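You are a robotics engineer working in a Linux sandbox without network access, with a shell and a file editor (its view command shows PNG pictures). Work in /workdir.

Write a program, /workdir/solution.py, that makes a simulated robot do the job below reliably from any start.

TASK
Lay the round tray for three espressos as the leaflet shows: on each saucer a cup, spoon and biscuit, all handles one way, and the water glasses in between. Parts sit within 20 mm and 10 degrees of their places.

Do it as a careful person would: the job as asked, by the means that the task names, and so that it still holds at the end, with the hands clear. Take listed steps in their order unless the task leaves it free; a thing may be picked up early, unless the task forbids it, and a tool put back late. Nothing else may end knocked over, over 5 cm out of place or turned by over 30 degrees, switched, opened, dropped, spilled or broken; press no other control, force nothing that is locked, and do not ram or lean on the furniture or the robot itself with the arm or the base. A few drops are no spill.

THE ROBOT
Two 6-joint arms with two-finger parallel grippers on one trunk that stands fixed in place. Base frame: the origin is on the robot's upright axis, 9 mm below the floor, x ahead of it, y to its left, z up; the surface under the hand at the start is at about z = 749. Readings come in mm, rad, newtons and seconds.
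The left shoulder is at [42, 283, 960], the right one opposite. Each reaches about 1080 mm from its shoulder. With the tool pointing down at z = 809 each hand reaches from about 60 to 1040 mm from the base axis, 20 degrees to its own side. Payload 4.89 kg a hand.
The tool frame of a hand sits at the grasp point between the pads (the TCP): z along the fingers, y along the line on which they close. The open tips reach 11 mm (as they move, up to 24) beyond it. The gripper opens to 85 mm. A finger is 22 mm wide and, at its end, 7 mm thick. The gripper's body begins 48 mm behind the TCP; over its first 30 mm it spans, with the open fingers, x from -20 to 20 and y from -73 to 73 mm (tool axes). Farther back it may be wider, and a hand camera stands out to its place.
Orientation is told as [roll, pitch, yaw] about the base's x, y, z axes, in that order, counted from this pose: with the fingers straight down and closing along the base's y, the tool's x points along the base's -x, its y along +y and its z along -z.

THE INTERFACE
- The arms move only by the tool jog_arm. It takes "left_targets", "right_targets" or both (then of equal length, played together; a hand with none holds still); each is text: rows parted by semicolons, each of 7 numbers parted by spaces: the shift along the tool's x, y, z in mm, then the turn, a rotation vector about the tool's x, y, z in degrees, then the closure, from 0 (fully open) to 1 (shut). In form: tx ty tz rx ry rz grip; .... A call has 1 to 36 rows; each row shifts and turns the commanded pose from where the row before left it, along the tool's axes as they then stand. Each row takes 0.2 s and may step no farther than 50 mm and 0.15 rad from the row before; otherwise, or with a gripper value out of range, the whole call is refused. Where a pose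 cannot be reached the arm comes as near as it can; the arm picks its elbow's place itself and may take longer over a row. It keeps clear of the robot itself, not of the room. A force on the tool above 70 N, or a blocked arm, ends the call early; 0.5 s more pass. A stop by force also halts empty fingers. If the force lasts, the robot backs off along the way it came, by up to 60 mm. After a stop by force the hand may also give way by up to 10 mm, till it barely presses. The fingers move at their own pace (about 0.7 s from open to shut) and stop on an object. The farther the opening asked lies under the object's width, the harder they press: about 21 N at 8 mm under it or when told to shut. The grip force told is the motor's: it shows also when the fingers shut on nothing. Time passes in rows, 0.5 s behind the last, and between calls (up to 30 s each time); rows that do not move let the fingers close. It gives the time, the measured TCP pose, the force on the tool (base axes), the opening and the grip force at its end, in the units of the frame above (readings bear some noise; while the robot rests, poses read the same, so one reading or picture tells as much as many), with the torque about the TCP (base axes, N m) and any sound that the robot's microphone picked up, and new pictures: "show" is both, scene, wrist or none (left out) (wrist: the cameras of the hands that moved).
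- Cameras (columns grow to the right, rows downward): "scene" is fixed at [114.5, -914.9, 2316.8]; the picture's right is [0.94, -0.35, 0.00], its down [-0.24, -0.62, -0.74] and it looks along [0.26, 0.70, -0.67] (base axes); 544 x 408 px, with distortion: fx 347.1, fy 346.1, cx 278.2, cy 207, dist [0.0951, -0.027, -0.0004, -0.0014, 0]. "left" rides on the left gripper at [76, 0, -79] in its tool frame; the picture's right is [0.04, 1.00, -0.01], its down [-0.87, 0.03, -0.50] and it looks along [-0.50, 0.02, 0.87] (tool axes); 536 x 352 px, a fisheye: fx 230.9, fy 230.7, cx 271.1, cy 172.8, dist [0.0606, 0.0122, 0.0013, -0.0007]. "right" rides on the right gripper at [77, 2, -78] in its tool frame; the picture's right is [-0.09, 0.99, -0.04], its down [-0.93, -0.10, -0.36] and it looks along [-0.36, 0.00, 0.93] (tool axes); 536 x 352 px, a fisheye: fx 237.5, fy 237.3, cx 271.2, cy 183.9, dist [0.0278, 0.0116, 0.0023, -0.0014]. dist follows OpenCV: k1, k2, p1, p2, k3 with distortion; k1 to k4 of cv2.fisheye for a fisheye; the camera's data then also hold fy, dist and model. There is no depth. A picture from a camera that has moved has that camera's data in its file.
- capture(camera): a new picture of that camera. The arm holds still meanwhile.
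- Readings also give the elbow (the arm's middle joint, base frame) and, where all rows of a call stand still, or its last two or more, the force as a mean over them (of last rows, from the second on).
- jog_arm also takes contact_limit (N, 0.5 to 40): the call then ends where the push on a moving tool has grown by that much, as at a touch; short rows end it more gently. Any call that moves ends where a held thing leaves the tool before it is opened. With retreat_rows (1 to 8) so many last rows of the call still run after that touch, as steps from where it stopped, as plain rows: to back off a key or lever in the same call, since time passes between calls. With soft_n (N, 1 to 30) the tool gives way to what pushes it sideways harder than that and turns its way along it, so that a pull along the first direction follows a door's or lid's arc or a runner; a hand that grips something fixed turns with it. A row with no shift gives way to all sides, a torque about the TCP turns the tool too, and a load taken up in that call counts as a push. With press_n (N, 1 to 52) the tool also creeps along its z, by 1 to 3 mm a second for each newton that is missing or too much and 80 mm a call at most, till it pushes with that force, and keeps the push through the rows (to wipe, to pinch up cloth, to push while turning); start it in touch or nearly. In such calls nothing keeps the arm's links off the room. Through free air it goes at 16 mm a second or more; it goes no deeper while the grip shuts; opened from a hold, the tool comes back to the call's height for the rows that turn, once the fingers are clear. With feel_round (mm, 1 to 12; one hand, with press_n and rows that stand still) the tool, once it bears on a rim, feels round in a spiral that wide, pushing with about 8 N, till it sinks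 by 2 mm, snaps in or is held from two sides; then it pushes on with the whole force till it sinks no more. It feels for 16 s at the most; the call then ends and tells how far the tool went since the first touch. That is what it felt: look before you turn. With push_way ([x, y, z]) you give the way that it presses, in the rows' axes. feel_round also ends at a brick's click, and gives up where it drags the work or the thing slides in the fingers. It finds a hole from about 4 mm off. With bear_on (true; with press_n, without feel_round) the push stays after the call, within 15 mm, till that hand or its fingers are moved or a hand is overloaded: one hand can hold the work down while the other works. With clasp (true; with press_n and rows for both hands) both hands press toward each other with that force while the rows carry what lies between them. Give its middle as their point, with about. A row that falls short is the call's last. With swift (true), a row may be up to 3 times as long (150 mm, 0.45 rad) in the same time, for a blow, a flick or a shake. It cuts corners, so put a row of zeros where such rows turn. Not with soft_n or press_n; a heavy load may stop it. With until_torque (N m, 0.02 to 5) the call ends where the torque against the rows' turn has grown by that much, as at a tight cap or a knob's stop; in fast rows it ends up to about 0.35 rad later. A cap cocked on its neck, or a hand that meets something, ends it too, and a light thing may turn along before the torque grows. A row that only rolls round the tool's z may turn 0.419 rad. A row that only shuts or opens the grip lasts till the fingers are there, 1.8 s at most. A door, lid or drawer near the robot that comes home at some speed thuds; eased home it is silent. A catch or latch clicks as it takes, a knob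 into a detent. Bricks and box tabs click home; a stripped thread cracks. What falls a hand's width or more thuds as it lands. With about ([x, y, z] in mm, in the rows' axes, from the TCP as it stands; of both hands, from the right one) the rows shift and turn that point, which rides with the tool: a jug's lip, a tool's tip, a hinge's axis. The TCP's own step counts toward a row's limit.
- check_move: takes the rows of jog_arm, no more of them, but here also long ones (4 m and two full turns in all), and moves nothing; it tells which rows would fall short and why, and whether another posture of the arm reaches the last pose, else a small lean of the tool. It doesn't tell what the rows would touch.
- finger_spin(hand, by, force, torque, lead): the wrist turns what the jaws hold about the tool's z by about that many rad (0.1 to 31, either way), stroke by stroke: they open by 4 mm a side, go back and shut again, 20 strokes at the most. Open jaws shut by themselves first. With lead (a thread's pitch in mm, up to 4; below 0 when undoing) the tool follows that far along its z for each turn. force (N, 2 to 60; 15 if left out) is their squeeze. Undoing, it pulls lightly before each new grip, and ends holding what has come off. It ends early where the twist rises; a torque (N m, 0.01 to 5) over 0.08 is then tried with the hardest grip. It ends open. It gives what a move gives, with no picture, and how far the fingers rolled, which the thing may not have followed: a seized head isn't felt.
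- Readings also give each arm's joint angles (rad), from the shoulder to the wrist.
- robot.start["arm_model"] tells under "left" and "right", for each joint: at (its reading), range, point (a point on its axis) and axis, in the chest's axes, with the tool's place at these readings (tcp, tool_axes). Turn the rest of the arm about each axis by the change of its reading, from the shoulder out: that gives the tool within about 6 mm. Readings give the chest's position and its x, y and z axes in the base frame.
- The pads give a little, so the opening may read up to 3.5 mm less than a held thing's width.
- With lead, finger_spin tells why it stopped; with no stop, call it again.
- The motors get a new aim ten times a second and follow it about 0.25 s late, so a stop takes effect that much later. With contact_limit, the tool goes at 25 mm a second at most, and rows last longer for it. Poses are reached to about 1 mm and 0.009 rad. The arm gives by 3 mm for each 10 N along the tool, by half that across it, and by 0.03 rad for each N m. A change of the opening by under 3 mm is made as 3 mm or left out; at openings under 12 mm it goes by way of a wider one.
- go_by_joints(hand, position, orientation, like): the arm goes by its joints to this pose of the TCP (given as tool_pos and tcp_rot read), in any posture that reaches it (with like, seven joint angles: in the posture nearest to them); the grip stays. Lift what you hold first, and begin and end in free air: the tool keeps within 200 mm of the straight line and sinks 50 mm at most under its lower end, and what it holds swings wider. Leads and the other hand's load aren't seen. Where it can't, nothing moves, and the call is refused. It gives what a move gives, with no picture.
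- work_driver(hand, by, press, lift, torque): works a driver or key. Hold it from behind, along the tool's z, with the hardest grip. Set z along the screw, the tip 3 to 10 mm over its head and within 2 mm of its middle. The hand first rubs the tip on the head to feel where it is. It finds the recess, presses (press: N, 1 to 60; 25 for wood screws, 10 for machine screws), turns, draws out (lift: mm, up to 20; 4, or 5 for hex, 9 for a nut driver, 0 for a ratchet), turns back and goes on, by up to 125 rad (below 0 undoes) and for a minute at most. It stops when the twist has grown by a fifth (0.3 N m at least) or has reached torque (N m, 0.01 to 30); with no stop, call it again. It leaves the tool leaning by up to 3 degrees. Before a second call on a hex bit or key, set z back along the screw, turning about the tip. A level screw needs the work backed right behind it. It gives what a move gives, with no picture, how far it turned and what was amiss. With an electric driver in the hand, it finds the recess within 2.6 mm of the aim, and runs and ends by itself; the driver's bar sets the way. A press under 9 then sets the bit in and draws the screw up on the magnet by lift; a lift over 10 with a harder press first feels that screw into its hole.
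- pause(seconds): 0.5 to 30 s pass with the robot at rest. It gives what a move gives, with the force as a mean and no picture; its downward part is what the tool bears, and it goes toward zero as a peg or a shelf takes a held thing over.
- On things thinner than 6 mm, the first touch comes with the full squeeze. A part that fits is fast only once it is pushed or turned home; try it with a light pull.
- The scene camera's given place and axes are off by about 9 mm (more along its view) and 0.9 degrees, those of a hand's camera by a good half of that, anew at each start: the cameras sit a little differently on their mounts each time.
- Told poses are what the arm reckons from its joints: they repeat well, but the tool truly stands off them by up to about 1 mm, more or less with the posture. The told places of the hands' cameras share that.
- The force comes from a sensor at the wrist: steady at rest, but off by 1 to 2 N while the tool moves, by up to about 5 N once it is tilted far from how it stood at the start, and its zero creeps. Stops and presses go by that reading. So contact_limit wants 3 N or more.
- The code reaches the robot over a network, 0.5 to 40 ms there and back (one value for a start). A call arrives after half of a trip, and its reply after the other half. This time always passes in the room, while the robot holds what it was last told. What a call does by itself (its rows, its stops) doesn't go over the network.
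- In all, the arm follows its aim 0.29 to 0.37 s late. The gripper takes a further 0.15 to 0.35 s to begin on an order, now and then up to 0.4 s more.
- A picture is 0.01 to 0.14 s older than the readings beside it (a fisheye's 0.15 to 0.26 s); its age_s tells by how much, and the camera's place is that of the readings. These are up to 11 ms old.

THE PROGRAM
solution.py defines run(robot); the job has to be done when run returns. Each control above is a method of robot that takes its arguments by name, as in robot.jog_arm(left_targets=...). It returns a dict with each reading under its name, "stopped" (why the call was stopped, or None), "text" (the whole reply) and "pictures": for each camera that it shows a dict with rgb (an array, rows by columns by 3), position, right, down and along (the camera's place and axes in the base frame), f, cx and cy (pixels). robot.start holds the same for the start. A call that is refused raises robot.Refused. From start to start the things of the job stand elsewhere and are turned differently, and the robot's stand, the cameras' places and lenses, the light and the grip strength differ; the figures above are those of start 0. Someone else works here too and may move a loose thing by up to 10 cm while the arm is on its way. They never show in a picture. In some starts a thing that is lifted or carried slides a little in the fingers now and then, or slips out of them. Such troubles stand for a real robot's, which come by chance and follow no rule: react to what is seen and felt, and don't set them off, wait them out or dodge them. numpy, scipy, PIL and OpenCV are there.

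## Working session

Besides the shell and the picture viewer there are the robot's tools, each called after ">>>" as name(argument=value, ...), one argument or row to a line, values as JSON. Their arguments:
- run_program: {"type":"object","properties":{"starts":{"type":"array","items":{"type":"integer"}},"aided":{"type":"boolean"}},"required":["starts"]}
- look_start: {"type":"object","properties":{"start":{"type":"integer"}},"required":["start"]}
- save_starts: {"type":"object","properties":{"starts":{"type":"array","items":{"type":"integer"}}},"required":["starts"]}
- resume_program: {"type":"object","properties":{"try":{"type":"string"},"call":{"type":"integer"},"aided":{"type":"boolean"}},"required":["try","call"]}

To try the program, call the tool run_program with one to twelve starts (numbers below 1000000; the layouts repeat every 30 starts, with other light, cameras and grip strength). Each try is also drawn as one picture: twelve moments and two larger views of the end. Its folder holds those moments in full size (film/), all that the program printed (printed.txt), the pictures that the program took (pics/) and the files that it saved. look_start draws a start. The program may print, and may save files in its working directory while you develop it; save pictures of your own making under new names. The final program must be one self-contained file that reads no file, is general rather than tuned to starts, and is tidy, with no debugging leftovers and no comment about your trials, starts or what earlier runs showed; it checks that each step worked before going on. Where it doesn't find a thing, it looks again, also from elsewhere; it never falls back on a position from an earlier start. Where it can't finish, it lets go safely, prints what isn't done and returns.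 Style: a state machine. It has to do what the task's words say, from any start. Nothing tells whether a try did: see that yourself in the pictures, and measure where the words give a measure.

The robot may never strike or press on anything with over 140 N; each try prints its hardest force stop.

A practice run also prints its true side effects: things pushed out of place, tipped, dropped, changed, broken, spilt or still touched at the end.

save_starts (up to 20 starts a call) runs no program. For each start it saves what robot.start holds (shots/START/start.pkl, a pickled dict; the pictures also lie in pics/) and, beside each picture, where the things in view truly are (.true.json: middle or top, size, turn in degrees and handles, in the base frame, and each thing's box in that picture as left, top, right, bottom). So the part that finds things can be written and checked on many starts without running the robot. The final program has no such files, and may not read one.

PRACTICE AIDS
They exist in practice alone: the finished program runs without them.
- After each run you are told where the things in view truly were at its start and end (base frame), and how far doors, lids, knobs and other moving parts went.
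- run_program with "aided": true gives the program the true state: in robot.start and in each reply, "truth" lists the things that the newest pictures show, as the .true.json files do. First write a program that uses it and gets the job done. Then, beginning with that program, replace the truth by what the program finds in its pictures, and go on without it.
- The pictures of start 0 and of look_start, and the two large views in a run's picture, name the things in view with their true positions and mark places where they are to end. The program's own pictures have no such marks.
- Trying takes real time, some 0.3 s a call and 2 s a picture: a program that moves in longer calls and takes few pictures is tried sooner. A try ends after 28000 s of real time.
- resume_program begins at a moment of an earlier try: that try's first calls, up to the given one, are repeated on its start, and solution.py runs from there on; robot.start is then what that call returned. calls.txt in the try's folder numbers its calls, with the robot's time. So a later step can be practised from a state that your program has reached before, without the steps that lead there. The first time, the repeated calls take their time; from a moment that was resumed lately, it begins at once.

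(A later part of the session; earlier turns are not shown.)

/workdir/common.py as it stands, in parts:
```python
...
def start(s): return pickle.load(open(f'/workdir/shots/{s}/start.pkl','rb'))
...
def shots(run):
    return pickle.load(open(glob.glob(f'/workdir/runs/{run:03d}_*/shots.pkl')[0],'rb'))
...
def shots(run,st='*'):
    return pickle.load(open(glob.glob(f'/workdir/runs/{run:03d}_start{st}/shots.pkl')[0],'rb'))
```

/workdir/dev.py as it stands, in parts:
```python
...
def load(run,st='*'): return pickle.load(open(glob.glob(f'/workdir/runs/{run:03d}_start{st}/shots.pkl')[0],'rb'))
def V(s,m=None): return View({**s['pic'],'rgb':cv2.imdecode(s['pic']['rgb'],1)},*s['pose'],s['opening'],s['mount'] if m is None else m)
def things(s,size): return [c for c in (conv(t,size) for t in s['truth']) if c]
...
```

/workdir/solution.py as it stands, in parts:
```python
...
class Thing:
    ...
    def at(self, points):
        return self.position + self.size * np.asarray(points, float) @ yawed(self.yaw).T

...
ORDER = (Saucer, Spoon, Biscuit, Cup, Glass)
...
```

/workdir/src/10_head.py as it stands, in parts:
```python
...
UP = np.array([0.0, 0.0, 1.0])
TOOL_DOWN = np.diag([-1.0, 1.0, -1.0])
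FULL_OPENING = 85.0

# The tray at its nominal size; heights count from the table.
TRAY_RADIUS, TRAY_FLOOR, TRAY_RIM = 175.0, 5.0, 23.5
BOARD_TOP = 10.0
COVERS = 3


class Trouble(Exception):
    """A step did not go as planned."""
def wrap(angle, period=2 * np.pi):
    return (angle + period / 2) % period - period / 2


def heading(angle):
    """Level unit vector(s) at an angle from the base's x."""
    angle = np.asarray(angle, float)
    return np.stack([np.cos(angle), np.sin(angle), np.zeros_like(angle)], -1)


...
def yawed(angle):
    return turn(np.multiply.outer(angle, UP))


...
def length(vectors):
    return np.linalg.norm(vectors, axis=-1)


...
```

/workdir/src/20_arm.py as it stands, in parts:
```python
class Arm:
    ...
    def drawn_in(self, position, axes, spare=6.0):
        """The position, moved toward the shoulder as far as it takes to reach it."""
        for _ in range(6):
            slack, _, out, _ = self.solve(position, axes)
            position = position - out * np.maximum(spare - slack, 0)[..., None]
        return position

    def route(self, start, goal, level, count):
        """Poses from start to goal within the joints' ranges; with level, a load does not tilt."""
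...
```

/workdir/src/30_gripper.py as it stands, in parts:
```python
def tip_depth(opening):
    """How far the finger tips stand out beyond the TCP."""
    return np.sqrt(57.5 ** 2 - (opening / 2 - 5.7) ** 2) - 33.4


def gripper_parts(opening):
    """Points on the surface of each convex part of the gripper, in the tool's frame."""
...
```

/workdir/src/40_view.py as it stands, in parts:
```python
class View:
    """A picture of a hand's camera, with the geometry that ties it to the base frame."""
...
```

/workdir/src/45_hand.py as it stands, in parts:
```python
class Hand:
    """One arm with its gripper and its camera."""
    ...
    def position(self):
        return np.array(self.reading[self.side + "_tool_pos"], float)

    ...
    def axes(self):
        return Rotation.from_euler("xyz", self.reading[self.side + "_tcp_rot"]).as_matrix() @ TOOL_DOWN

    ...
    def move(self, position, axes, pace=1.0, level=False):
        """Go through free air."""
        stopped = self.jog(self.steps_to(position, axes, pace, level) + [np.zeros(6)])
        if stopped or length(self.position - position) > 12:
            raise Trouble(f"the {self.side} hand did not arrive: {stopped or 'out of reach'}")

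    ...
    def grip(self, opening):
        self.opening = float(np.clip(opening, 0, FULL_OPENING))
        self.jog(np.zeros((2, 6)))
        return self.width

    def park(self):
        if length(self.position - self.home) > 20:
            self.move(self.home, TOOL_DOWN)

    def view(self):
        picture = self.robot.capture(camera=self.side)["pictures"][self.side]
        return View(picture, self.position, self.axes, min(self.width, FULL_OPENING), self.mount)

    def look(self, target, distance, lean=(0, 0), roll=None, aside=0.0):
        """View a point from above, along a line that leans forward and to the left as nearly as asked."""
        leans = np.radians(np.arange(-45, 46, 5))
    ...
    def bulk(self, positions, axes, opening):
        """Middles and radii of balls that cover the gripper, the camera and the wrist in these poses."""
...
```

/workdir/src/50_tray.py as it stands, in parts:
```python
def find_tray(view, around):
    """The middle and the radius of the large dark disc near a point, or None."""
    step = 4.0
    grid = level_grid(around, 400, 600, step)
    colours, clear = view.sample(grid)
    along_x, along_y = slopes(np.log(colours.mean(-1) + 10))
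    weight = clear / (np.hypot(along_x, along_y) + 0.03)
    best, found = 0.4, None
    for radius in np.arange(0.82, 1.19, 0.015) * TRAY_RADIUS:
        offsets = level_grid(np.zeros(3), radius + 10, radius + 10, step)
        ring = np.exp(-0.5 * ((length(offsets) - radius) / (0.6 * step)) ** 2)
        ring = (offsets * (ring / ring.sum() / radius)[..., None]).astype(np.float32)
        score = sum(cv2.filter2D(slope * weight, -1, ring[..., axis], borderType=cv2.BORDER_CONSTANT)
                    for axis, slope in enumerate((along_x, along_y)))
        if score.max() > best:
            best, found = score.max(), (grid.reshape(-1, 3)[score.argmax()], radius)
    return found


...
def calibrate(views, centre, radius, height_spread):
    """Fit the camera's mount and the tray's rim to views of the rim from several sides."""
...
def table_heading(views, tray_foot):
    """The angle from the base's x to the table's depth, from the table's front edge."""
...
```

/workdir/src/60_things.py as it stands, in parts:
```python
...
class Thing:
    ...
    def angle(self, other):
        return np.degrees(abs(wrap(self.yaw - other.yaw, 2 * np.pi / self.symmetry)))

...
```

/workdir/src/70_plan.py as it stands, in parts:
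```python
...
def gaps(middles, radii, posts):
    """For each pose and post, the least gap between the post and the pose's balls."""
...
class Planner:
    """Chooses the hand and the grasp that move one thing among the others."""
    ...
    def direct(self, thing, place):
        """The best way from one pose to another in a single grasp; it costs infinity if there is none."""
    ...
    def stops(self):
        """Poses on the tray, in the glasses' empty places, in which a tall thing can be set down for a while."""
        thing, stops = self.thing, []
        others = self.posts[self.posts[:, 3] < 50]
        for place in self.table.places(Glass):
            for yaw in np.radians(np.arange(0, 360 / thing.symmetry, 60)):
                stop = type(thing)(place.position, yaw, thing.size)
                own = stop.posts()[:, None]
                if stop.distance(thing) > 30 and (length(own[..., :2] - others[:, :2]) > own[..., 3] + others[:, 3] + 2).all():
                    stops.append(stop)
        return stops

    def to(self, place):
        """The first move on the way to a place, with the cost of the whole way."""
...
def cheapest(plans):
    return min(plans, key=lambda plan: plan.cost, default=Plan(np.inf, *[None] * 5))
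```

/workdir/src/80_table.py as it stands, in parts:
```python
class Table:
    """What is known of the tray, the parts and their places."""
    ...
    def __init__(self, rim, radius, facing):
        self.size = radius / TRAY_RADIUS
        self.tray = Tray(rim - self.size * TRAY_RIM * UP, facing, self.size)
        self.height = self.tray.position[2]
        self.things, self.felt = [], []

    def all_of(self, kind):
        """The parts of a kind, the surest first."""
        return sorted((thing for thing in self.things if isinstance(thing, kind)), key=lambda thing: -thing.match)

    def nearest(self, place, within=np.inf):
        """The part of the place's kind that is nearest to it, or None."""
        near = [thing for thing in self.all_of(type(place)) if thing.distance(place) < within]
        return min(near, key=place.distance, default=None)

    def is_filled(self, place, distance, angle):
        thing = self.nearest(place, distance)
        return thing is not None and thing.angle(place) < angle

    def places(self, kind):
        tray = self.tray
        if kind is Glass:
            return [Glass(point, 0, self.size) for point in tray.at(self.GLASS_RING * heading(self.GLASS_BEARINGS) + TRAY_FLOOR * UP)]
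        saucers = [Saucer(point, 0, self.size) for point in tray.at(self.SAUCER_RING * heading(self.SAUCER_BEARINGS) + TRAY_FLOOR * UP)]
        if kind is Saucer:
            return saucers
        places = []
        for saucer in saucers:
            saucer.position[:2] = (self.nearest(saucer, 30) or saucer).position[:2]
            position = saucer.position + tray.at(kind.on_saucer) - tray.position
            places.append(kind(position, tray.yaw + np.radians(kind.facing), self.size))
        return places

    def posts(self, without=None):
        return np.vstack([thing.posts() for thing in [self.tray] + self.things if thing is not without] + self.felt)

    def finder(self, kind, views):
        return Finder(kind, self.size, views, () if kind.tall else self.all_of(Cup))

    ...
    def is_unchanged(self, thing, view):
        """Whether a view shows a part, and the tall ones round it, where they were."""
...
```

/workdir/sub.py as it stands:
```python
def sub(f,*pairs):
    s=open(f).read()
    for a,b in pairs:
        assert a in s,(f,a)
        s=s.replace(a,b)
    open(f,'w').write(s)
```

```bash
cd /workdir; cat > src/90_job.py <<'E'


class Job:
    """The state machine: each state is a method that returns the next one."""

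    TRIES, TROUBLES = 7, 25
    # How far a part may be off, in mm and degrees: when first laid, later on, and by the task.
    TIGHT, LOOSE, ALLOWED = (8, 6), (15, 8.5), (20, 10)
    # Where to look for parts, from the tray's middle.
    BOARDS = [(0, 360, 0), (130, 340, 0), (-40, -320, 0), (150, -320, 0)]
    EVERYWHERE = [(x, y, 0) for x in (-120, 30, 180) for y in range(-480, 481, 160)]

    def __init__(self, robot):
        self.robot = robot
        self.hands = [Hand(robot, side) for side in ("left", "right")]
        self.hand = self.hands[0]
        self.rim = self.table = self.slot = self.place = self.plan = None
        self.tries, self.laid, self.troubles = Counter(), Counter(), 0
        self.spots, self.failed_grasps = [], []
        self.loaded = self.reviewed = False

    def run(self):
        state = self.find_tray
        while state:
            try:
                state = state()
            except (Trouble, self.robot.Refused) as trouble:
                print(f"{state.__name__}: {trouble}")
                self.troubles += 1
                state = self.recover if self.troubles < self.TROUBLES + 4 else None
        self.report()

    # States

    def find_tray(self):
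        self.tries[Tray] += 1
        hand = self.use(self.hands[(self.tries[Tray] + 1) % 2])
        around = np.array([800.0, 0.0, 765.0])
        for ahead, aside, distance in [(0, 80, 470), (-100, 200, 520), (80, -60, 520)]:
            self.rim = dark_disc(hand.look(around + [ahead, -aside, 0] * hand.arm.mirror, distance, roll=0), around)
            if self.rim:
                return self.measure_tray
        raise Trouble("the tray is not in sight")

    def measure_tray(self):
        """Both cameras learn their mounts from the tray's rim; a touch tells its height."""
        (rim, radius), views, fits = self.rim, [], []
        for hand in self.hands[::-1]:
            inward = self.use(hand).arm.mirror[1]
            own = [hand.look(rim - [0, 40 * inward, 0], distance, (forward, left * inward), roll, aside)
                   for distance, forward, left, roll, aside in RIM_VIEWS]
            if not fits:
                _, rim, radius = calibrate(own, rim, radius, 20)
                depth = (TRAY_RIM - TRAY_FLOOR) * radius / TRAY_RADIUS
                rim[2] = hand.touch(rim - [60, 60 * inward, depth]) + depth
            hand.mount, rim, radius = calibrate(own, rim, radius, 0.1)
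            fits.append([*rim, radius])
            views += own
        if np.ptp(fits, axis=0).max() > 5:
            raise Trouble("the two cameras disagree about the tray")
        *rim, radius = np.mean(fits, 0)
        self.table = Table(rim, radius, table_heading(views, rim - TRAY_RIM * UP))
        return self.scan

    def scan(self):
        for spot in self.table.tray.at(self.BOARDS):
            self.survey(spot, afresh=True)
        return self.next_place

    def next_place(self):
        """Find the first place, in the leaflet's order, that still wants its part."""
        table = self.table
        for kind in ORDER:
            for index, place in enumerate(table.places(kind)):
                slot = kind, index
                if table.is_filled(place, *(self.TIGHT if self.laid[slot] < 2 else self.LOOSE)):
                    self.laid[slot] = 2
                elif self.tries[slot] < self.TRIES and table.is_ready(place):
                    self.slot, self.place = slot, place
                    return self.choose_part
        return self.finish if self.reviewed else self.review

    def choose_part(self):
        spare = self.table.spare_for(self.place)
        if not spare:
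            return self.search
        self.spots = []
        self.plan = cheapest(self.planner(thing).direct(thing, self.place) for thing in spare)
        return self.inspect

    def search(self):
        """Look at one more spot for a missing part, the nearest first."""
        if not self.spots:
            self.tries[self.slot] += 3
            self.spots = sorted(self.table.tray.at(self.EVERYWHERE), key=lambda spot: length(spot - self.hand.position))
        self.survey(self.spots.pop(0), afresh=True)
        return self.next_place

    def inspect(self):
        """Look at the part closely and plan its move, or that of a cup or glass in its way."""
        table = self.table
        self.tries[self.slot] += 1
        self.survey(self.plan.thing.position, self.plan.hand)
        thing = table.nearest(self.plan.thing, 20)
        if thing is None:
            return self.next_place
        self.plan = self.planner(thing).to(self.place)
        blocker = table.tall_beside([thing, self.place], 130 if np.isinf(self.plan.cost) else 0 if thing.tall else 55)
        if blocker and (np.isinf(self.plan.cost) or table.on_tray(blocker)):
            self.plan = self.planner(blocker).aside()
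        if np.isinf(self.plan.cost):
            raise Trouble(f"no grasp brings the {thing.name} to its place")
        return self.reach

    def reach(self):
        _, hand, thing, _, (position, axes), _ = self.plan
        self.use(hand).opening, self.reviewed = thing.opening, False
        entry = position - thing.slide * axes[:, 2]
        hand.move(hand.arm.drawn_in(np.append(entry[:2], self.table.height + HOVER), axes), axes)
        if self.tries[self.slot] < 4 and not self.table.is_unchanged(thing, hand.view()):
            return self.inspect
        hand.move(entry + 20 * UP, axes, 0.6)
        short = hand.feel(entry, axes)
        if thing.slide and short < 4:
            short = hand.feel(position, axes)
        if hand.reading["stopped"]:
            if isinstance(thing, Spoon) and short > 1.2 and self.table.note_rail(hand, thing):
                self.rise()
                return self.next_place
            if length(hand.position - position) > 6:
                self.failed_grasps.append(self.plan.pick)
                raise Trouble(f"the hand met something on its way to the {thing.name}")
            if not thing.slide:
                # The tips come forward as they close.
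                hand.move(hand.position + (tip_depth(thing.grip_width) - tip_depth(thing.opening)) * UP, axes)
        return self.grasp

    def grasp(self):
        hand, thing = self.hand, self.plan.thing
        hand.grip(thing.grip_width - SQUEEZE)
        if not hand.holds or abs(hand.width - thing.grip_width) > 6:
            self.failed_grasps.append(self.plan.pick)
            raise Trouble(f"the fingers did not get the {thing.name}")
        self.loaded = True
        self.table.take(thing)
        return self.carry

    def carry(self):
        _, hand, thing, place, pick, put = self.plan
        posts, (position, axes) = self.table.posts(), put
        held = (place.position - position) @ axes
        for height in max(pick[0][2], position[2]) + thing.sag + np.arange(30, 200, 10):
            ends = [(hand.arm.drawn_in(np.append(point[:2], height), frame), frame) for point, frame in (pick, put)]
            positions, frames = hand.arm.route(*ends, True, 80)
            feet = positions + frames @ held - thing.sag * UP
            if min(gaps(*hand.bulk(positions, frames, hand.width), posts).min(),
                   gaps(feet[:, None], np.zeros(1), posts + [0, 0, 0, thing.size * thing.span, 0]).min()) > 15:
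                break
        above = position + 15 * UP + thing.sag * (UP + 0.5 * axes[:, 2] * [1, 1, 0])
        for pose, pace in ((ends[0], 0.4), (ends[1], 0.7), ((above, axes), 0.5)):
            hand.move(*pose, pace, level=True)
            if not hand.holds:
                raise Trouble(f"the {thing.name} slipped out")
        return self.put_down

    def put_down(self):
        _, hand, thing, place, _, (position, axes) = self.plan
        hand.feel(position + thing.drop * UP, axes, 15 if thing.sag else 4)
        self.let_go()
        self.laid[self.slot] += place is self.place
        self.table.things.append(place)
        return self.check

    def check(self):
        self.survey(self.plan.place.position)
        return self.next_place

    def review(self):
        for saucer in self.table.places(Saucer):
            self.survey(saucer.position)
        self.reviewed = True
        return self.next_place

    def recover(self):
        """Bring a load back, or else set it down; then get clear and look again."""
        hand, plan = self.hand, self.plan
        if self.table is None:
            return self.find_tray if self.tries[Tray] < 4 and self.troubles < 4 else self.finish
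        if self.loaded and hand.holds:
            if plan.place is not plan.thing:
                self.plan = plan._replace(place=plan.thing, pick=(hand.position, hand.axes), put=plan.pick)
                return self.carry
            hand.feel(np.append(hand.position[:2], self.table.height), hand.axes)
        spot = hand.position
        self.let_go()
        if self.troubles >= self.TROUBLES:
            return self.finish
        self.survey(spot)
        return self.next_place

    def finish(self):
        for hand in self.hands:
            hand.park()

    # Helpers

    def planner(self, thing):
        return Planner(self.hands, self.table, thing, self.failed_grasps)

    def use(self, hand):
        """Work with this hand, the other out of its way."""
        for other in self.hands:
            if other is not hand:
                other.park()
        self.hand = hand
        return hand

    def survey(self, point, hand=None, afresh=False):
        """Look at the things round a point from three sides."""
        target, distance = np.append(point[:2], self.table.height + 35), 235
        hand = hand or self.hand
        if target[1] * hand.arm.mirror[1] > 200:
            hand = self.hands[int(target[1] < 0)]
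        side = 0.17 if self.use(hand).position[1] < target[1] else -0.17
        first = hand.look(target, distance, (-0.09, side))
        lower = (target - first.position)[0] / distance + 0.3
        self.table.update([first] + [hand.look(target, distance, lean) for lean in ((lower, 0), (-0.09, -side))], target, afresh)

    def let_go(self):
        hand, self.loaded = self.hand, False
        if self.plan and hand.opening < FULL_OPENING:
            hand.grip(self.plan.thing.opening)
            if self.plan.thing.slide:
                hand.move(hand.position - self.plan.thing.slide * hand.axes[:, 2], hand.axes, 0.2)
        self.rise()

    def rise(self):
        hand, height = self.hand, self.table.height + HOVER
        if hand.position[2] < height - 15:
            hand.move(hand.arm.drawn_in(np.append(hand.position[:2], height), hand.axes), hand.axes)

    def report(self):
        if self.table is None:
            print("Not done: the tray could not be measured, so nothing is laid.")
            return
        for kind in ORDER:
            missing = sum(not self.table.is_filled(place, *self.ALLOWED) for place in self.table.places(kind))
            if missing:
                print(f"Not done: the {kind.name} is missing or out of place at {missing} of its {COVERS} places.")


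def run(robot):
    Job(robot).run()
E
python - <<'E'
from sub import sub
sub('src/10_head.py',("FULL_OPENING = 85.0\n","FULL_OPENING, SQUEEZE = 85.0, 9.0\n"),("COVERS = 3\n","HOVER = 135.0\nCOVERS = 3\n"))
sub('src/50_tray.py',("def find_tray(","""# Views of the tray's rim: distance, lean forward and inward, the wrist's roll, and a glance aside.
RIM_VIEWS = [(330, 0.1, 0, 2.6, 0), (320, 0.1, 0.26, 1.3, -0.35), (320, 0.1, -0.17, 1.3, 0.35),
             (460, 0.1, 0, 0, 0), (300, 0.35, 0, -1.4, 0), (210, 0, -0.17, -1.4, 0)]


def dark_disc("""))
s=open('src/50_tray.py').read().rstrip()+'\n'; open('src/50_tray.py','w').write(s)
sub('src/45_hand.py',("""        self.jog(np.zeros((2, 6)))
        return self.width
""","""        self.jog(np.zeros((2, 6)))

    def touch(self, point):
        \"\"\"The height of the surface near a point, felt with the shut fingers.\"\"\"
        self.opening, spot = 0.0, point + tip_depth(0) * UP
        self.move(spot + 14 * UP, TOOL_DOWN)
        short = self.feel(spot - 12 * UP, TOOL_DOWN, 3)
        height = self.position[2] - tip_depth(0)
        self.move(spot + HOVER * UP, TOOL_DOWN)
        if short < 2:
            raise Trouble("the tray's floor was not felt")
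        return height
"""))
sub('src/80_table.py',("        self.things, self.felt = [], []\n","        self.things, self.rails, self.vacated = [], [], []\n"),
("+ self.felt)","+ self.rails)"),
("""    def places(self, kind):""","""    def is_ready(self, place):
        \"\"\"Whether a place has its saucer, if it needs one, and nothing lies where a cup or glass would stand.\"\"\"
        if place.tall and any(isinstance(thing, (Spoon, Biscuit)) and thing.distance(place) < 24 for thing in self.things):
            return False
        return isinstance(place, (Saucer, Glass)) or any(saucer.distance(place) < 55 for saucer in self.all_of(Saucer))

    def on_tray(self, thing):
        return thing.distance(self.tray) < self.size * TRAY_RADIUS

    def spare_for(self, place):
        \"\"\"The parts that could go to a place: the one that is almost there, or those not yet laid.\"\"\"
        kind = type(place)
        if self.nearest(place, 60):
            return [self.nearest(place)]
        laid = {self.nearest(other, 30) for other in self.places(kind)} - {None}
        spare = [thing for thing in self.all_of(kind) if thing not in laid][:COVERS - len(laid)]
        return [thing for thing in spare if self.on_tray(thing)] or spare

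    def tall_beside(self, poses, within):
        \"\"\"The other cup or glass that is nearest to any of these poses, or None.\"\"\"
        distances = {thing: min(map(thing.distance, poses)) for thing in self.things if thing.tall and thing not in poses}
        return min((thing for thing in distances if distances[thing] < within), key=distances.get, default=None)

    def take(self, thing):
        self.things.remove(thing)
        self.rails.clear()
        if thing.bite and not self.on_tray(thing) and all(thing.distance(spot) > 20 for spot in self.vacated):
            self.vacated.append(thing)

    def note_rail(self, hand, spoon):
        \"\"\"If the tips have stopped on a rail under a spoon, keep them off that spot from now on.\"\"\"
        lowest = (hand.position + np.concatenate(gripper_parts(hand.opening)) @ hand.axes.T)[:, 2].min()
        if self.on_tray(spoon) or lowest < self.height + BOARD_TOP + 4:
            return False
        middle = hand.position + hand.axes @ [-8 * np.sign(hand.axes[2, 0]), 0, tip_depth(hand.opening)]
        self.rails += [[*(middle + aside * hand.axes[:, 1])[:2], lowest + 2, 7, 0] for aside in (-12, 0, 12)]
        return True

    def places(self, kind):"""))
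sub('src/70_plan.py',("""\"\"\"Poses on the tray, in the glasses' empty places, in which a tall thing can be set down for a while.\"\"\"""","""\"\"\"Free poses in which a cup or glass can stand for a while.\"\"\""""),
("for place in self.table.places(Glass):","for place in self.table.vacated + (self.table.places(Glass) if isinstance(thing, Cup) else []):"))
E
cat > src/dev_log.py <<'E'


import pickle, traceback, builtins, time
np.set_printoptions(precision=1, suppress=True, linewidth=200)
SHOTS = []
LOG = open('log.txt', 'w')
def print(*a): builtins.print(round(JOB.hand.reading['time']), *a, file=LOG, flush=True)
def conv(t, s):
    for K in ORDER:
        if K.name in t['name']:
            p = np.array(t['centre'][:2] + [t['foot_top_z'][0]]); y = np.radians(t['yaw'])
            if K is Cup: p -= 11 * s * heading(y)
            if K is Spoon: p[2] = t['centre'][2] - 5.5
            if K is Biscuit: p[2] = t['centre'][2] - 4.5
            k = K(p, y, s); k.t = t
            return k
def diff(a, b, yaw):
    return f"{(a.position - b.position) @ yawed(yaw)} {np.degrees(wrap(a.yaw - b.yaw, 2 * np.pi / a.symmetry)) * (a.symmetry < 9):.1f}"
def _view(self):
    r = self.robot.capture(camera=self.side)
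    pic = r["pictures"][self.side]
    v = View(pic, self.position, self.axes, min(self.width, FULL_OPENING), self.mount)
    v.truth = r.get('truth')
    v.rec = dict(cam=self.side, pic={**pic, 'rgb': cv2.imencode('.png', pic['rgb'])[1]}, truth=v.truth, pose=(self.position, self.axes),
                 opening=min(self.width, FULL_OPENING), mount=self.mount, tag='cal', time=self.reading['time'])
    SHOTS.append(v.rec)
    return v
Hand.view = _view
def state_of(table): return [(t.name, t.position.copy(), t.yaw, t.pitch, t.match) for t in table.things]
_jog, _update, _unch, _check, _feel, _grasp = Hand.jog, Table.update, Table.is_unchanged, Job.check, Hand.feel, Job.grasp
def jog(self, steps, **o):
    r = _jog(self, steps, **o)
    if r and (not o or 'left the' in r or 'force' in r): print('   STOP', r[:150])
    if 'sound' in self.reading['text']: print('   SOUND', [l for l in self.reading['text'].split('\n') if 'sound' in l])
    return r
def feel(self, p, a, *f):
    r = _feel(self, p, a, *f)
    if self.reading['stopped']: print('   touch', 'put' if JOB.loaded else 'pick', round(r, 1))
    return r
def update(self, views, target, afresh):
    for v in views: v.rec.update(tag='trio', target=target, before=state_of(self), afresh=afresh)
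    old, tray = list(self.things), self.tray.position.copy()
    _update(self, views, target, afresh)
    views[0].rec['after'] = state_of(self)
    if length(tray - self.tray.position) > 0: print('   TRAY MOVED', self.tray.position - tray)
    has = lambda L, t, d: any(type(c) is type(t) and c.distance(t) < d for c in L)
    for t in old:
        if not has(self.things, t, 8): print('   gone', len(SHOTS) - 3, t.name, t.position)
    for t in self.things:
        if not has(old, t, 8) and not afresh: print('   new', len(SHOTS) - 3, t.name, t.position, round(t.match, 2))
    if afresh: print('   have', [len(self.all_of(k)) for k in ORDER])
    if views[-1].truth:
        T = [c for v in views for c in (conv(t, self.size) for t in v.truth) if c]
        for t in self.things:
            if t not in old:
                c = min((c for c in T if type(c) is type(t)), key=t.distance, default=None)
                if c is None or length(c.position - t.position) > 5 or t.symmetry < 9 and c.angle(t) > 3.5:
                    print('   SEEN WRONG', len(SHOTS) - 3, t.name, round(t.match, 2), c and diff(t, c, 0))
def unch(self, thing, view):
    view.rec.update(tag='hover', kind=thing.name, target=thing.position, before=state_of(self))
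    r = _unch(self, thing, view)
    if not r: print('   changed', len(SHOTS) - 1, thing.name)
    return r
def grasp(self):
    try: return _grasp(self)
    finally: self.w = round(self.hand.width - self.plan.thing.grip_width, 1)
def check(self):
    r = _check(self); p = self.plan.place; c = self.table.nearest(p)
    t = min((c for c in (conv(t, p.size) for t in SHOTS[-1]['truth'] or []) if type(c) is type(p)), key=p.distance, default=None)
    print(p.name, self.slot[1] if p is self.place else 'STOPOVER', self.plan.hand.side, 'cost', round(self.plan.cost, 1), 'w', self.w, 'ERR', c and diff(c, p, self.table.tray.yaw), c and round(c.match, 2), *(['true', diff(t, p, self.table.tray.yaw)] if t else []))
    return r
Hand.jog, Table.update, Table.is_unchanged, Job.check, Hand.feel, Job.grasp = jog, update, unch, check, feel, grasp
def run(robot):
    global JOB
    JOB = Job(robot)
    try:
        JOB.run()
    except Exception:
        print(traceback.format_exc())
    t = JOB.table
    print('END cpu', round(time.process_time()), 'heading', t and round(np.degrees(t.tray.yaw), 1))
    pickle.dump(dict(shots=SHOTS, tray=t and (t.tray.position, t.tray.yaw, t.size), mounts={h.side: h.mount for h in JOB.hands}, end=t and state_of(t)), open('shots.pkl', 'wb'))
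E
./build.sh src/dev_log.py
cat > /tmp/s.py <<'E'
import sys; sys.path.insert(0,'/workdir')
from dev import *
from common import start
D=load(16,75); pos,yaw,size=D['tray']; tb=Table(pos+size*TRAY_RIM*UP,size*175,yaw)
I=[i for i,s in enumerate(D['shots']) if s['tag']=='pair'][::2]
for n,i in enumerate(I[:8]):
    t0=time.time(); tb.update([V(s) for s in D['shots'][i:i+2]],D['shots'][i]['target'],n<4); print(i,[len(tb.all_of(k)) for k in ORDER],round(time.time()-t0,1),tb.tray.position-pos)
print([(t.name,round(float(t.match),2)) for t in tb.things])
print([(t.position-pos,t.match,t.in_sight) for t in tb.finder(Tray,[V(s) for s in D['shots'][i:i+2]]).search(pos,120)])
class R: pass
r=R(); r.start=start(15); H=[Hand(r,s) for s in ('left','right')]
tb.things=things(D['shots'][I[3]],size)+[]
for c in tb.all_of(Cup):
    for pl in tb.places(Cup)[:2]:
        t0=time.time(); P=Planner(H,tb,c,[]); p=P.to(pl); print(round(P.direct(c,pl).cost,1),round(p.cost,1),p.place is pl,round(time.time()-t0,1))
E
python /tmp/s.py; df -h /workdir | tail -1; du -sh runs
```

```text
13 [3, 0, 0, 0, 1] 6.8 [0. 0. 0.]
15 [3, 0, 0, 0, 1] 6.9 [0. 0. 0.]
17 [3, 3, 2, 0, 1] 7.2 [0. 0. 0.]
19 [3, 3, 2, 3, 2] 7.7 [0. 0. 0.]
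21 [3, 3, 2, 3, 2] 2.1 [0. 0. 0.]
25 [3, 3, 2, 3, 2] 1.8 [0. 0. 0.]
27 [3, 3, 2, 3, 2] 1.6 [0. 0. 0.]
31 [3, 3, 2, 3, 2] 1.6 [0. 0. 0.]
[('saucer', 0.37), ('glass', 0.39), ('biscuit', 0.13), ('biscuit', 0.02), ('spoon', 0.32), ('spoon', 0.32), ('spoon', 0.25), ('glass', 0.32), ('cup', 0.32), ('cup', 0.32), ('cup', 0.31), ('saucer', 0.41), ('saucer', 0.4)]
[(array([ 0.45,  0.38, -1.5 ]), np.float64(0.3698144078254699), np.float32(0.775))]
0.4 0.4 True 0.3
0.4 0.4 True 0.3
inf 2.0 False 4.0
inf 2.0 False 3.9
inf 1.9 False 4.0
10.8 1.9 False 4.7
/dev/vda        252G  2.5G   79G   4% /
1.1G	runs
```

>>> run_program(
  starts=[135,143,134,127],
  aided=true,
)

```text
start 135: the program ran to its end; ended at 199 s after 87 calls; force stops 0; side effects: none; picture: runs/017_start135/film.png
truly, at the start (base frame, mm): round bar tray middle [775.0, 171.0, 744.0], turned -77.0 degrees; small saucer middle [601.0, 567.0, 750.0], turned -179.0 degrees; demitasse cup middle [965.0, 9.0, 768.0], turned 20.0 degrees; demitasse spoon middle [744.0, -119.0, 756.0], turned 132.0 degrees; wrapped ginger biscuit middle [781.0, -227.0, 757.0], turned 15.0 degrees; small water glass middle [869.0, -19.0, 778.0], turned -100.0 degrees; small saucer middle [677.0, 462.0, 750.0], turned 159.0 degrees; demitasse cup middle [997.0, -72.0, 768.0], turned 68.0 degrees; demitasse spoon middle [791.0, -117.0, 754.0], turned 132.0 degrees; wrapped ginger biscuit middle [838.0, -208.0, 757.0], turned 109.0 degrees; small water glass middle [916.0, -125.0, 778.0], turned -151.0 degrees; small saucer middle [754.0, 575.0, 750.0], turned -88.0 degrees; demitasse cup middle [1035.0, -159.0, 768.0], turned 8.0 degrees; demitasse spoon middle [828.0, -91.0, 756.0], turned 148.0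 degrees; wrapped ginger biscuit middle [894.0, -188.0, 757.0], turned 18.0 degrees; small water glass middle [819.0, 447.0, 776.0], turned 91.0 degrees
truly, at the end (base frame, mm): round bar tray middle [833.0, 220.0, 744.0], turned -78.0 degrees; small saucer middle [601.0, 567.0, 750.0], turned -179.0 degrees; demitasse cup middle [965.0, 9.0, 768.0], turned 20.0 degrees; demitasse spoon middle [744.0, -119.0, 756.0], turned 132.0 degrees; wrapped ginger biscuit middle [781.0, -227.0, 757.0], turned 15.0 degrees; small water glass middle [869.0, -19.0, 778.0], turned -100.0 degrees; small saucer middle [677.0, 462.0, 750.0], turned 159.0 degrees; demitasse cup middle [997.0, -72.0, 768.0], turned 68.0 degrees; demitasse spoon middle [791.0, -117.0, 754.0], turned 132.0 degrees; wrapped ginger biscuit middle [838.0, -208.0, 757.0], turned 109.0 degrees; small water glass middle [916.0, -125.0, 778.0], turned -151.0 degrees; small saucer middle [754.0, 575.0, 750.0], turned -88.0 degrees; demitasse cup middle [1035.0, -159.0, 768.0], turned 8.0 degrees; demitasse spoon middle [828.0, -91.0, 756.0], turned 148.0 degrees; wrapped ginger biscuit middle [894.0, -188.0, 757.0], turned 18.0 degrees; small water glass middle [819.0, 447.0, 776.0], turned 91.0 degrees

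start 143: the program ran to its end; ended at 1072 s after 591 calls; force stops 0; side effects: none; picture: runs/017_start143/film.png
truly, at the start (base frame, mm): round bar tray middle [786.0, 97.0, 761.0], turned -60.0 degrees; small saucer middle [603.0, 449.0, 766.0], turned 12.0 degrees; demitasse cup middle [1042.0, -114.0, 785.0], turned -33.0 degrees; demitasse spoon middle [778.0, -199.0, 769.0], turned 97.0 degrees; wrapped ginger biscuit middle [802.0, -321.0, 770.0], turned -82.0 degrees; small water glass middle [921.0, -134.0, 795.0], turned -23.0 degrees; small saucer middle [714.0, 358.0, 766.0], turned -21.0 degrees; demitasse cup middle [1054.0, -213.0, 785.0], turned -47.0 degrees; demitasse spoon middle [823.0, -220.0, 766.0], turned 88.0 degrees; wrapped ginger biscuit middle [860.0, -312.0, 770.0], turned 121.0 degrees; small water glass middle [939.0, -236.0, 795.0], turned 75.0 degrees; small saucer middle [796.0, 483.0, 766.0], turned 12.0 degrees; demitasse cup middle [1038.0, -281.0, 785.0], turned 117.0 degrees; demitasse spoon middle [864.0, -213.0, 766.0], turned 94.0 degrees; wrapped ginger biscuit middle [929.0, -310.0, 770.0], turned 128.0 degrees; small water glass middle [844.0, 389.0, 796.0], turned -174.0 degrees
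truly, at the end (base frame, mm): round bar tray middle [786.0, 97.0, 761.0], turned -60.0 degrees; small saucer middle [724.0, 170.0, 762.0], turned -3.0 degrees; demitasse cup middle [758.0, -8.0, 792.0], turned -81.0 degrees; demitasse spoon middle [922.0, 119.0, 775.0], turned 101.0 degrees; wrapped ginger biscuit middle [837.0, 108.0, 772.0], turned -78.0 degrees; small water glass middle [868.0, 1.0, 791.0], turned -6.0 degrees; small saucer middle [880.0, 117.0, 762.0], turned -13.0 degrees; demitasse cup middle [728.0, 157.0, 792.0], turned -78.0 degrees; demitasse spoon middle [761.0, 171.0, 774.0], turned 107.0 degrees; wrapped ginger biscuit middle [682.0, 160.0, 772.0], turned 95.0 degrees; small water glass middle [664.0, 72.0, 791.0], turned 107.0 degrees; small saucer middle [756.0, 4.0, 762.0], turned 24.0 degrees; demitasse cup middle [883.0, 107.0, 792.0], turned -79.0 degrees; demitasse spoon middle [798.0, 6.0, 775.0], turned 102.0 degrees; wrapped ginger biscuit middle [712.0, -4.0, 772.0], turned -81.0 degrees; small water glass middle [826.0, 215.0, 791.0], turned 172.0 degrees

start 134: the program ran to its end; ended at 940 s after 487 calls; force stops 0; side effects: none; picture: runs/017_start134/film.png
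truly, at the start (base frame, mm): round bar tray middle [857.0, -163.0, 760.0], turned -99.0 degrees; small saucer middle [804.0, 264.0, 766.0], turned -39.0 degrees; demitasse cup middle [995.0, -448.0, 785.0], turned -66.0 degrees; demitasse spoon middle [716.0, -429.0, 768.0], turned 87.0 degrees; wrapped ginger biscuit middle [691.0, -526.0, 770.0], turned -107.0 degrees; small water glass middle [897.0, -417.0, 796.0], turned -126.0 degrees; small saucer middle [876.0, 125.0, 766.0], turned 144.0 degrees; demitasse cup middle [959.0, -545.0, 785.0], turned -65.0 degrees; demitasse spoon middle [760.0, -448.0, 767.0], turned 69.0 degrees; wrapped ginger biscuit middle [751.0, -544.0, 770.0], turned -107.0 degrees; small water glass middle [863.0, -512.0, 796.0], turned -120.0 degrees; small saucer middle [978.0, 225.0, 766.0], turned 83.0 degrees; demitasse cup middle [939.0, -624.0, 785.0], turned -72.0 degrees; demitasse spoon middle [820.0, -460.0, 768.0], turned 81.0 degrees; wrapped ginger biscuit middle [819.0, -574.0, 770.0], turned 83.0 degrees; small water glass middle [985.0, 83.0, 796.0], turned 151.0 degrees
truly, at the end (base frame, mm): round bar tray middle [857.0, -163.0, 760.0], turned -99.0 degrees; small saucer middle [824.0, -70.0, 762.0], turned -60.0 degrees; demitasse cup middle [791.0, -244.0, 793.0], turned -96.0 degrees; demitasse spoon middle [993.0, -195.0, 774.0], turned 82.0 degrees; wrapped ginger biscuit middle [778.0, -60.0, 772.0], turned 80.0 degrees; small water glass middle [900.0, -286.0, 791.0], turned -119.0 degrees; small saucer middle [955.0, -183.0, 762.0], turned 106.0 degrees; demitasse cup middle [823.0, -80.0, 793.0], turned -101.0 degrees; demitasse spoon middle [864.0, -82.0, 774.0], turned 83.0 degrees; wrapped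 ginger biscuit middle [909.0, -174.0, 772.0], turned -102.0 degrees; small water glass middle [941.0, -66.0, 791.0], turned -89.0 degrees; small saucer middle [794.0, -237.0, 762.0], turned 91.0 degrees; demitasse cup middle [953.0, -195.0, 793.0], turned -101.0 degrees; demitasse spoon middle [832.0, -250.0, 774.0], turned 85.0 degrees; wrapped ginger biscuit middle [749.0, -229.0, 771.0], turned 78.0 degrees; small water glass middle [732.0, -139.0, 791.0], turned 144.0 degrees

start 127: the program ran to its end; ended at 1892 s after 839 calls; force stops 0; side effects: none; picture: runs/017_start127/film.png
truly, at the start (base frame, mm): round bar tray middle [787.0, 146.0, 756.0], turned -80.0 degrees; small saucer middle [631.0, 535.0, 761.0], turned 50.0 degrees; demitasse cup middle [1016.0, -22.0, 781.0], turned 44.0 degrees; demitasse spoon middle [776.0, -168.0, 765.0], turned 112.0 degrees; wrapped ginger biscuit middle [823.0, -287.0, 766.0], turned 23.0 degrees; small water glass middle [916.0, -79.0, 792.0], turned -82.0 degrees; small saucer middle [723.0, 401.0, 761.0], turned 82.0 degrees; demitasse cup middle [1036.0, -126.0, 781.0], turned -170.0 degrees; demitasse spoon middle [816.0, -152.0, 765.0], turned 108.0 degrees; wrapped ginger biscuit middle [877.0, -265.0, 766.0], turned 112.0 degrees; small water glass middle [930.0, -166.0, 792.0], turned 147.0 degrees; small saucer middle [846.0, 519.0, 761.0], turned 14.0 degrees; demitasse cup middle [1057.0, -221.0, 781.0], turned 157.0 degrees; demitasse spoon middle [856.0, -136.0, 765.0], turned 112.0 degrees; wrapped ginger biscuit middle [931.0, -244.0, 766.0], turned 110.0 degrees; small water glass middle [841.0, 405.0, 791.0], turned -170.0 degrees
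truly, at the end (base frame, mm): round bar tray middle [787.0, 146.0, 756.0], turned -80.0 degrees; small saucer middle [726.0, 224.0, 757.0], turned 19.0 degrees; demitasse cup middle [755.0, 39.0, 788.0], turned -81.0 degrees; demitasse spoon middle [928.0, 166.0, 770.0], turned 100.0 degrees; wrapped ginger biscuit middle [842.0, 155.0, 767.0], turned -77.0 degrees; small water glass middle [659.0, 124.0, 787.0], turned -74.0 degrees; small saucer middle [885.0, 165.0, 757.0], turned 98.0 degrees; demitasse cup middle [888.0, 152.0, 788.0], turned -81.0 degrees; demitasse spoon middle [807.0, -72.0, 771.0], turned 107.0 degrees; wrapped ginger biscuit middle [683.0, 217.0, 767.0], turned 98.0 degrees; small water glass middle [869.0, 44.0, 787.0], turned 139.0 degrees; small saucer middle [752.0, 52.0, 757.0], turned 24.0 degrees; demitasse cup middle [729.0, 213.0, 788.0], turned -80.0 degrees; demitasse spoon middle [765.0, 223.0, 769.0], turned 103.0 degrees; wrapped ginger biscuit middle [706.0, 43.0, 767.0], turned 101.0 degrees; small water glass middle [833.0, 269.0, 787.0], turned -178.0 degrees
```

```bash
cd /workdir; cat runs/017_start135/log.txt | cut -c1-200; cat runs/017_start134/log.txt | cut -c1-150
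```

```text
40    STOP stopped in row 2 (right hand): the force on the tool changed by as much as was asked; the commanded pose now lies on the row's line, as far along as t
40    touch pick 29.6
69 measure_tray: the views of the tray disagree
109    STOP stopped in row 8 (right hand): the force on the tool changed by as much as was asked; the commanded pose now lies on the row's line, as far along as t
109    touch pick 11.3
110 measure_tray: the right hand did not arrive: out of reach
158    STOP stopped in row 8 (right hand): the force on the tool changed by as much as was asked; the commanded pose now lies on the row's line, as far along as t
158    touch pick 11.1
159 measure_tray: the right hand did not arrive: out of reach
192    STOP stopped in row 8 (right hand): the force on the tool changed by as much as was asked; the commanded pose now lies on the row's line, as far along as t
192    touch pick 12.0
194 measure_tray: the right hand did not arrive: out of reach
199 Not done: the tray could not be measured, so nothing is laid.
199 END cpu 5 heading None
38    STOP stopped in row 8 (right hand): the force on the tool changed by as much as was asked; the commanded pose now lies on the row's line, as far
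38    touch pick 11.4
76    have [3, 0, 0, 0, 1]
88    have [3, 0, 0, 0, 1]
107    have [3, 3, 2, 0, 3]
119    have [3, 3, 2, 3, 3]
176 saucer 0 right cost 0.7 w 0.3 ERR [0.8 0.2 1.1] 0.0 0.43 true [ 1.1 -0.3  0.5] 0.0
232 saucer 1 left cost 0.8 w 0.6 ERR [-1.3  0.9  0.8] 0.0 0.43 true [-1.  -0.   0.5] 0.0
289 saucer 2 left cost 0.8 w 2.1 ERR [1.2 1.1 1.5] 0.0 0.43 true [0.8 0.7 0.5] 0.0
312    STOP stopped in row 8 (right hand): the force on the tool changed by as much as was asked; the commanded pose now lies on the row's line, as fa
312    touch pick 3.5
321    gone 50 spoon [ 716.3 -428.8  760.8]
321    new 50 spoon [ 712.2 -440.4  758.6] 0.03
335    STOP stopped in row 8 (right hand): the force on the tool changed by as much as was asked; the commanded pose now lies on the row's line, as fa
335    touch pick 4.8
381 spoon 0 right cost 1.8 w 1.2 ERR [-2.  -1.6  0. ] 4.4 0.24 true [-2.7 -1.8 -0.1] 2.8
407    STOP stopped in row 8 (right hand): the force on the tool changed by as much as was asked; the commanded pose now lies on the row's line, as fa
407    touch pick 6.9
427    STOP stopped in row 8 (right hand): the force on the tool changed by as much as was asked; the commanded pose now lies on the row's line, as fa
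427    touch pick 5.7
467 spoon 1 right cost 1.6 w 1.2 ERR [-1.1 -0.7 -1.5] 5.0 0.18 true [-1.  -0.9 -0.1] 3.8
487    STOP stopped in row 8 (right hand): the force on the tool changed by as much as was asked; the commanded pose now lies on the row's line, as fa
487    touch pick 5.3
524    SEEN WRONG 84 spoon 0.18 [-1.8  0.2  6.5] -1.7
524 spoon 2 right cost 3.5 w 0.9 ERR [-5.1 -1.9  6.4] 4.1 0.18 true [-3.4 -1.7 -0.1] 5.8
533    new 87 biscuit [ 819.3 -573.3  765.4] 0.1
564 biscuit 0 right cost 1.5 w -0.4 ERR [ 2.5 -0.4 -6.8] -1.4 0.27 true [ 3.7 -1.4 -4.3] -1.2
607 biscuit 1 right cost 1.6 w -0.4 ERR [ 2.3  0.3 -6.8] 0.7 0.27 true [ 3.4 -0.1 -4.3] 0.8
648 biscuit 2 right cost 2.0 w -0.4 ERR [ 2.7  0.  -6.8] -1.4 0.28 true [ 3.9 -0.6 -5.3] -1.2
694 cup 0 right cost 0.1 w -0.6 ERR [-0.4 -0.1 -0.4] 0.8 0.29 true [ 0.5 -1.5  1. ] -0.2
736 cup 1 right cost 0.0 w 0.2 ERR [-0.2  0.9  0.8] -2.2 0.3 true [1.2 0.6 1. ] -0.2
774 cup 2 right cost 0.1 w 0.2 ERR [-2.9  4.6  0. ] 2.8 0.32 true [-2.9  4.3  1. ] 4.8
816 glass 0 right cost 0.1 w -0.8 ERR [-1.  -0.8 -1.5] 0.0 0.4 true [-0.7 -1.   0.5] 0.0
855 glass 1 right cost 0.0 w 0.7 ERR [-0.4  0.  -1.1] 0.0 0.37 true [ 0.2 -0.7  0.5] 0.0
904 glass 2 left cost 0.3 w 0.3 ERR [ 1.2  0.9 -0.8] 0.0 0.36 true [1.7 0.2 0.5] 0.0
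940 END cpu 130 heading -10.8
```

```bash
cd /workdir; grep -v "have\|touch put" runs/017_start127/log.txt | cut -c1-130 | head -90
```

```text
40    STOP stopped in row 8 (right hand): the force on the tool changed by as much as was asked; the commanded pose now lies on th
40    touch pick 10.3
108    SEEN WRONG 19 glass 0.04 [-2.8 -0.9  4.6] -0.0
180 saucer 0 left cost 0.8 w 0.7 ERR [2.  2.4 0.8] 0.0 0.41 true [ 1.5  3.5 -1.2] 0.0
228 saucer 1 left cost 0.8 w 0.7 ERR [1.4 1.4 0.8] 0.0 0.42 true [ 2.2  0.9 -1.2] -0.0
242    changed 42 saucer
289 saucer 2 left cost 0.9 w 2.0 ERR [ 1.1 -1.5  1.5] 0.0 0.41 true [ 1.  -1.6 -1.2] 0.0
335 spoon 0 left cost 0.8 w -0.2 ERR [ 0.2 -1.7 -1.9] 2.2 0.16 true [-0.9 -0.3 -0.9] 1.0
365    STOP stopped in row 7 (left hand): the held thing left the tool; the commanded pose is now the measured one
365 carry: the left hand did not arrive: stopped in row 7 (left hand): the held thing left the tool; the commanded pose is now the
430 spoon 1 left cost 1.2 w -0.2 ERR [-3.3 -2.9 -2.6] 5.7 0.24 true [-3.9 -3.3 -1.9] 4.0
446    gone 71 spoon [929.3 164.8 763.5]
578    gone 101 biscuit [ 931.  -242.   763.9]
904    gone 164 spoon [928.2 165.3 765.4]
1321    new 263 biscuit [ 876.6 -264.5  761.7] 0.12
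1358 biscuit 0 right cost 5.4 w -0.2 ERR [ 4.9 -1.4 -7.1] 4.5 0.26 true [ 5.4 -2.2 -6.2] 4.0
1415 biscuit 1 right cost 1.5 w -0.2 ERR [ 6.8 -0.5 -9.4] -1.1 0.26 true [ 7.  -0.6 -6.2] -1.0
1472 biscuit 2 right cost 2.2 w -0.2 ERR [ 1.8 -0.9 -6. ] 2.1 0.24 true [ 2.7 -1.8 -6.2] 2.0
1537 cup 0 right cost 1.2 w 0.4 ERR [-0.5 -1.5  0. ] -1.0 0.29 true [ 0.9 -1.5 -0.7] -0.0
1608 cup 1 right cost 0.9 w 0.8 ERR [1.3 1.  0.4] -0.0 0.16 true [ 1.2  0.1 -0.7] 1.0
1676 cup 2 right cost 0.8 w -0.9 ERR [-0.8 -1.8  0. ] -1.0 0.31 true [ 0.4 -2.4 -0.7] -0.0
1728 glass 0 left cost 0.0 w -0.2 ERR [ 0.2  0.6 -0.8] 0.0 0.17 true [ 0.3  1.5 -1.2] 0.0
1783 glass 1 right cost 0.1 w 0.5 ERR [ 0.  -0.6 -1.1] 0.0 0.35 true [ 0.6 -0.8 -1.2] -0.0
1834 glass 2 right cost 0.0 w -0.5 ERR [ 0.7 -0.6 -1.1] 0.0 0.4 true [ 1.1 -1.7 -1.2] 0.0
1892 Not done: the spoon is missing or out of place at 1 of its 3 places.
1892 END cpu 641 heading 9.0
```

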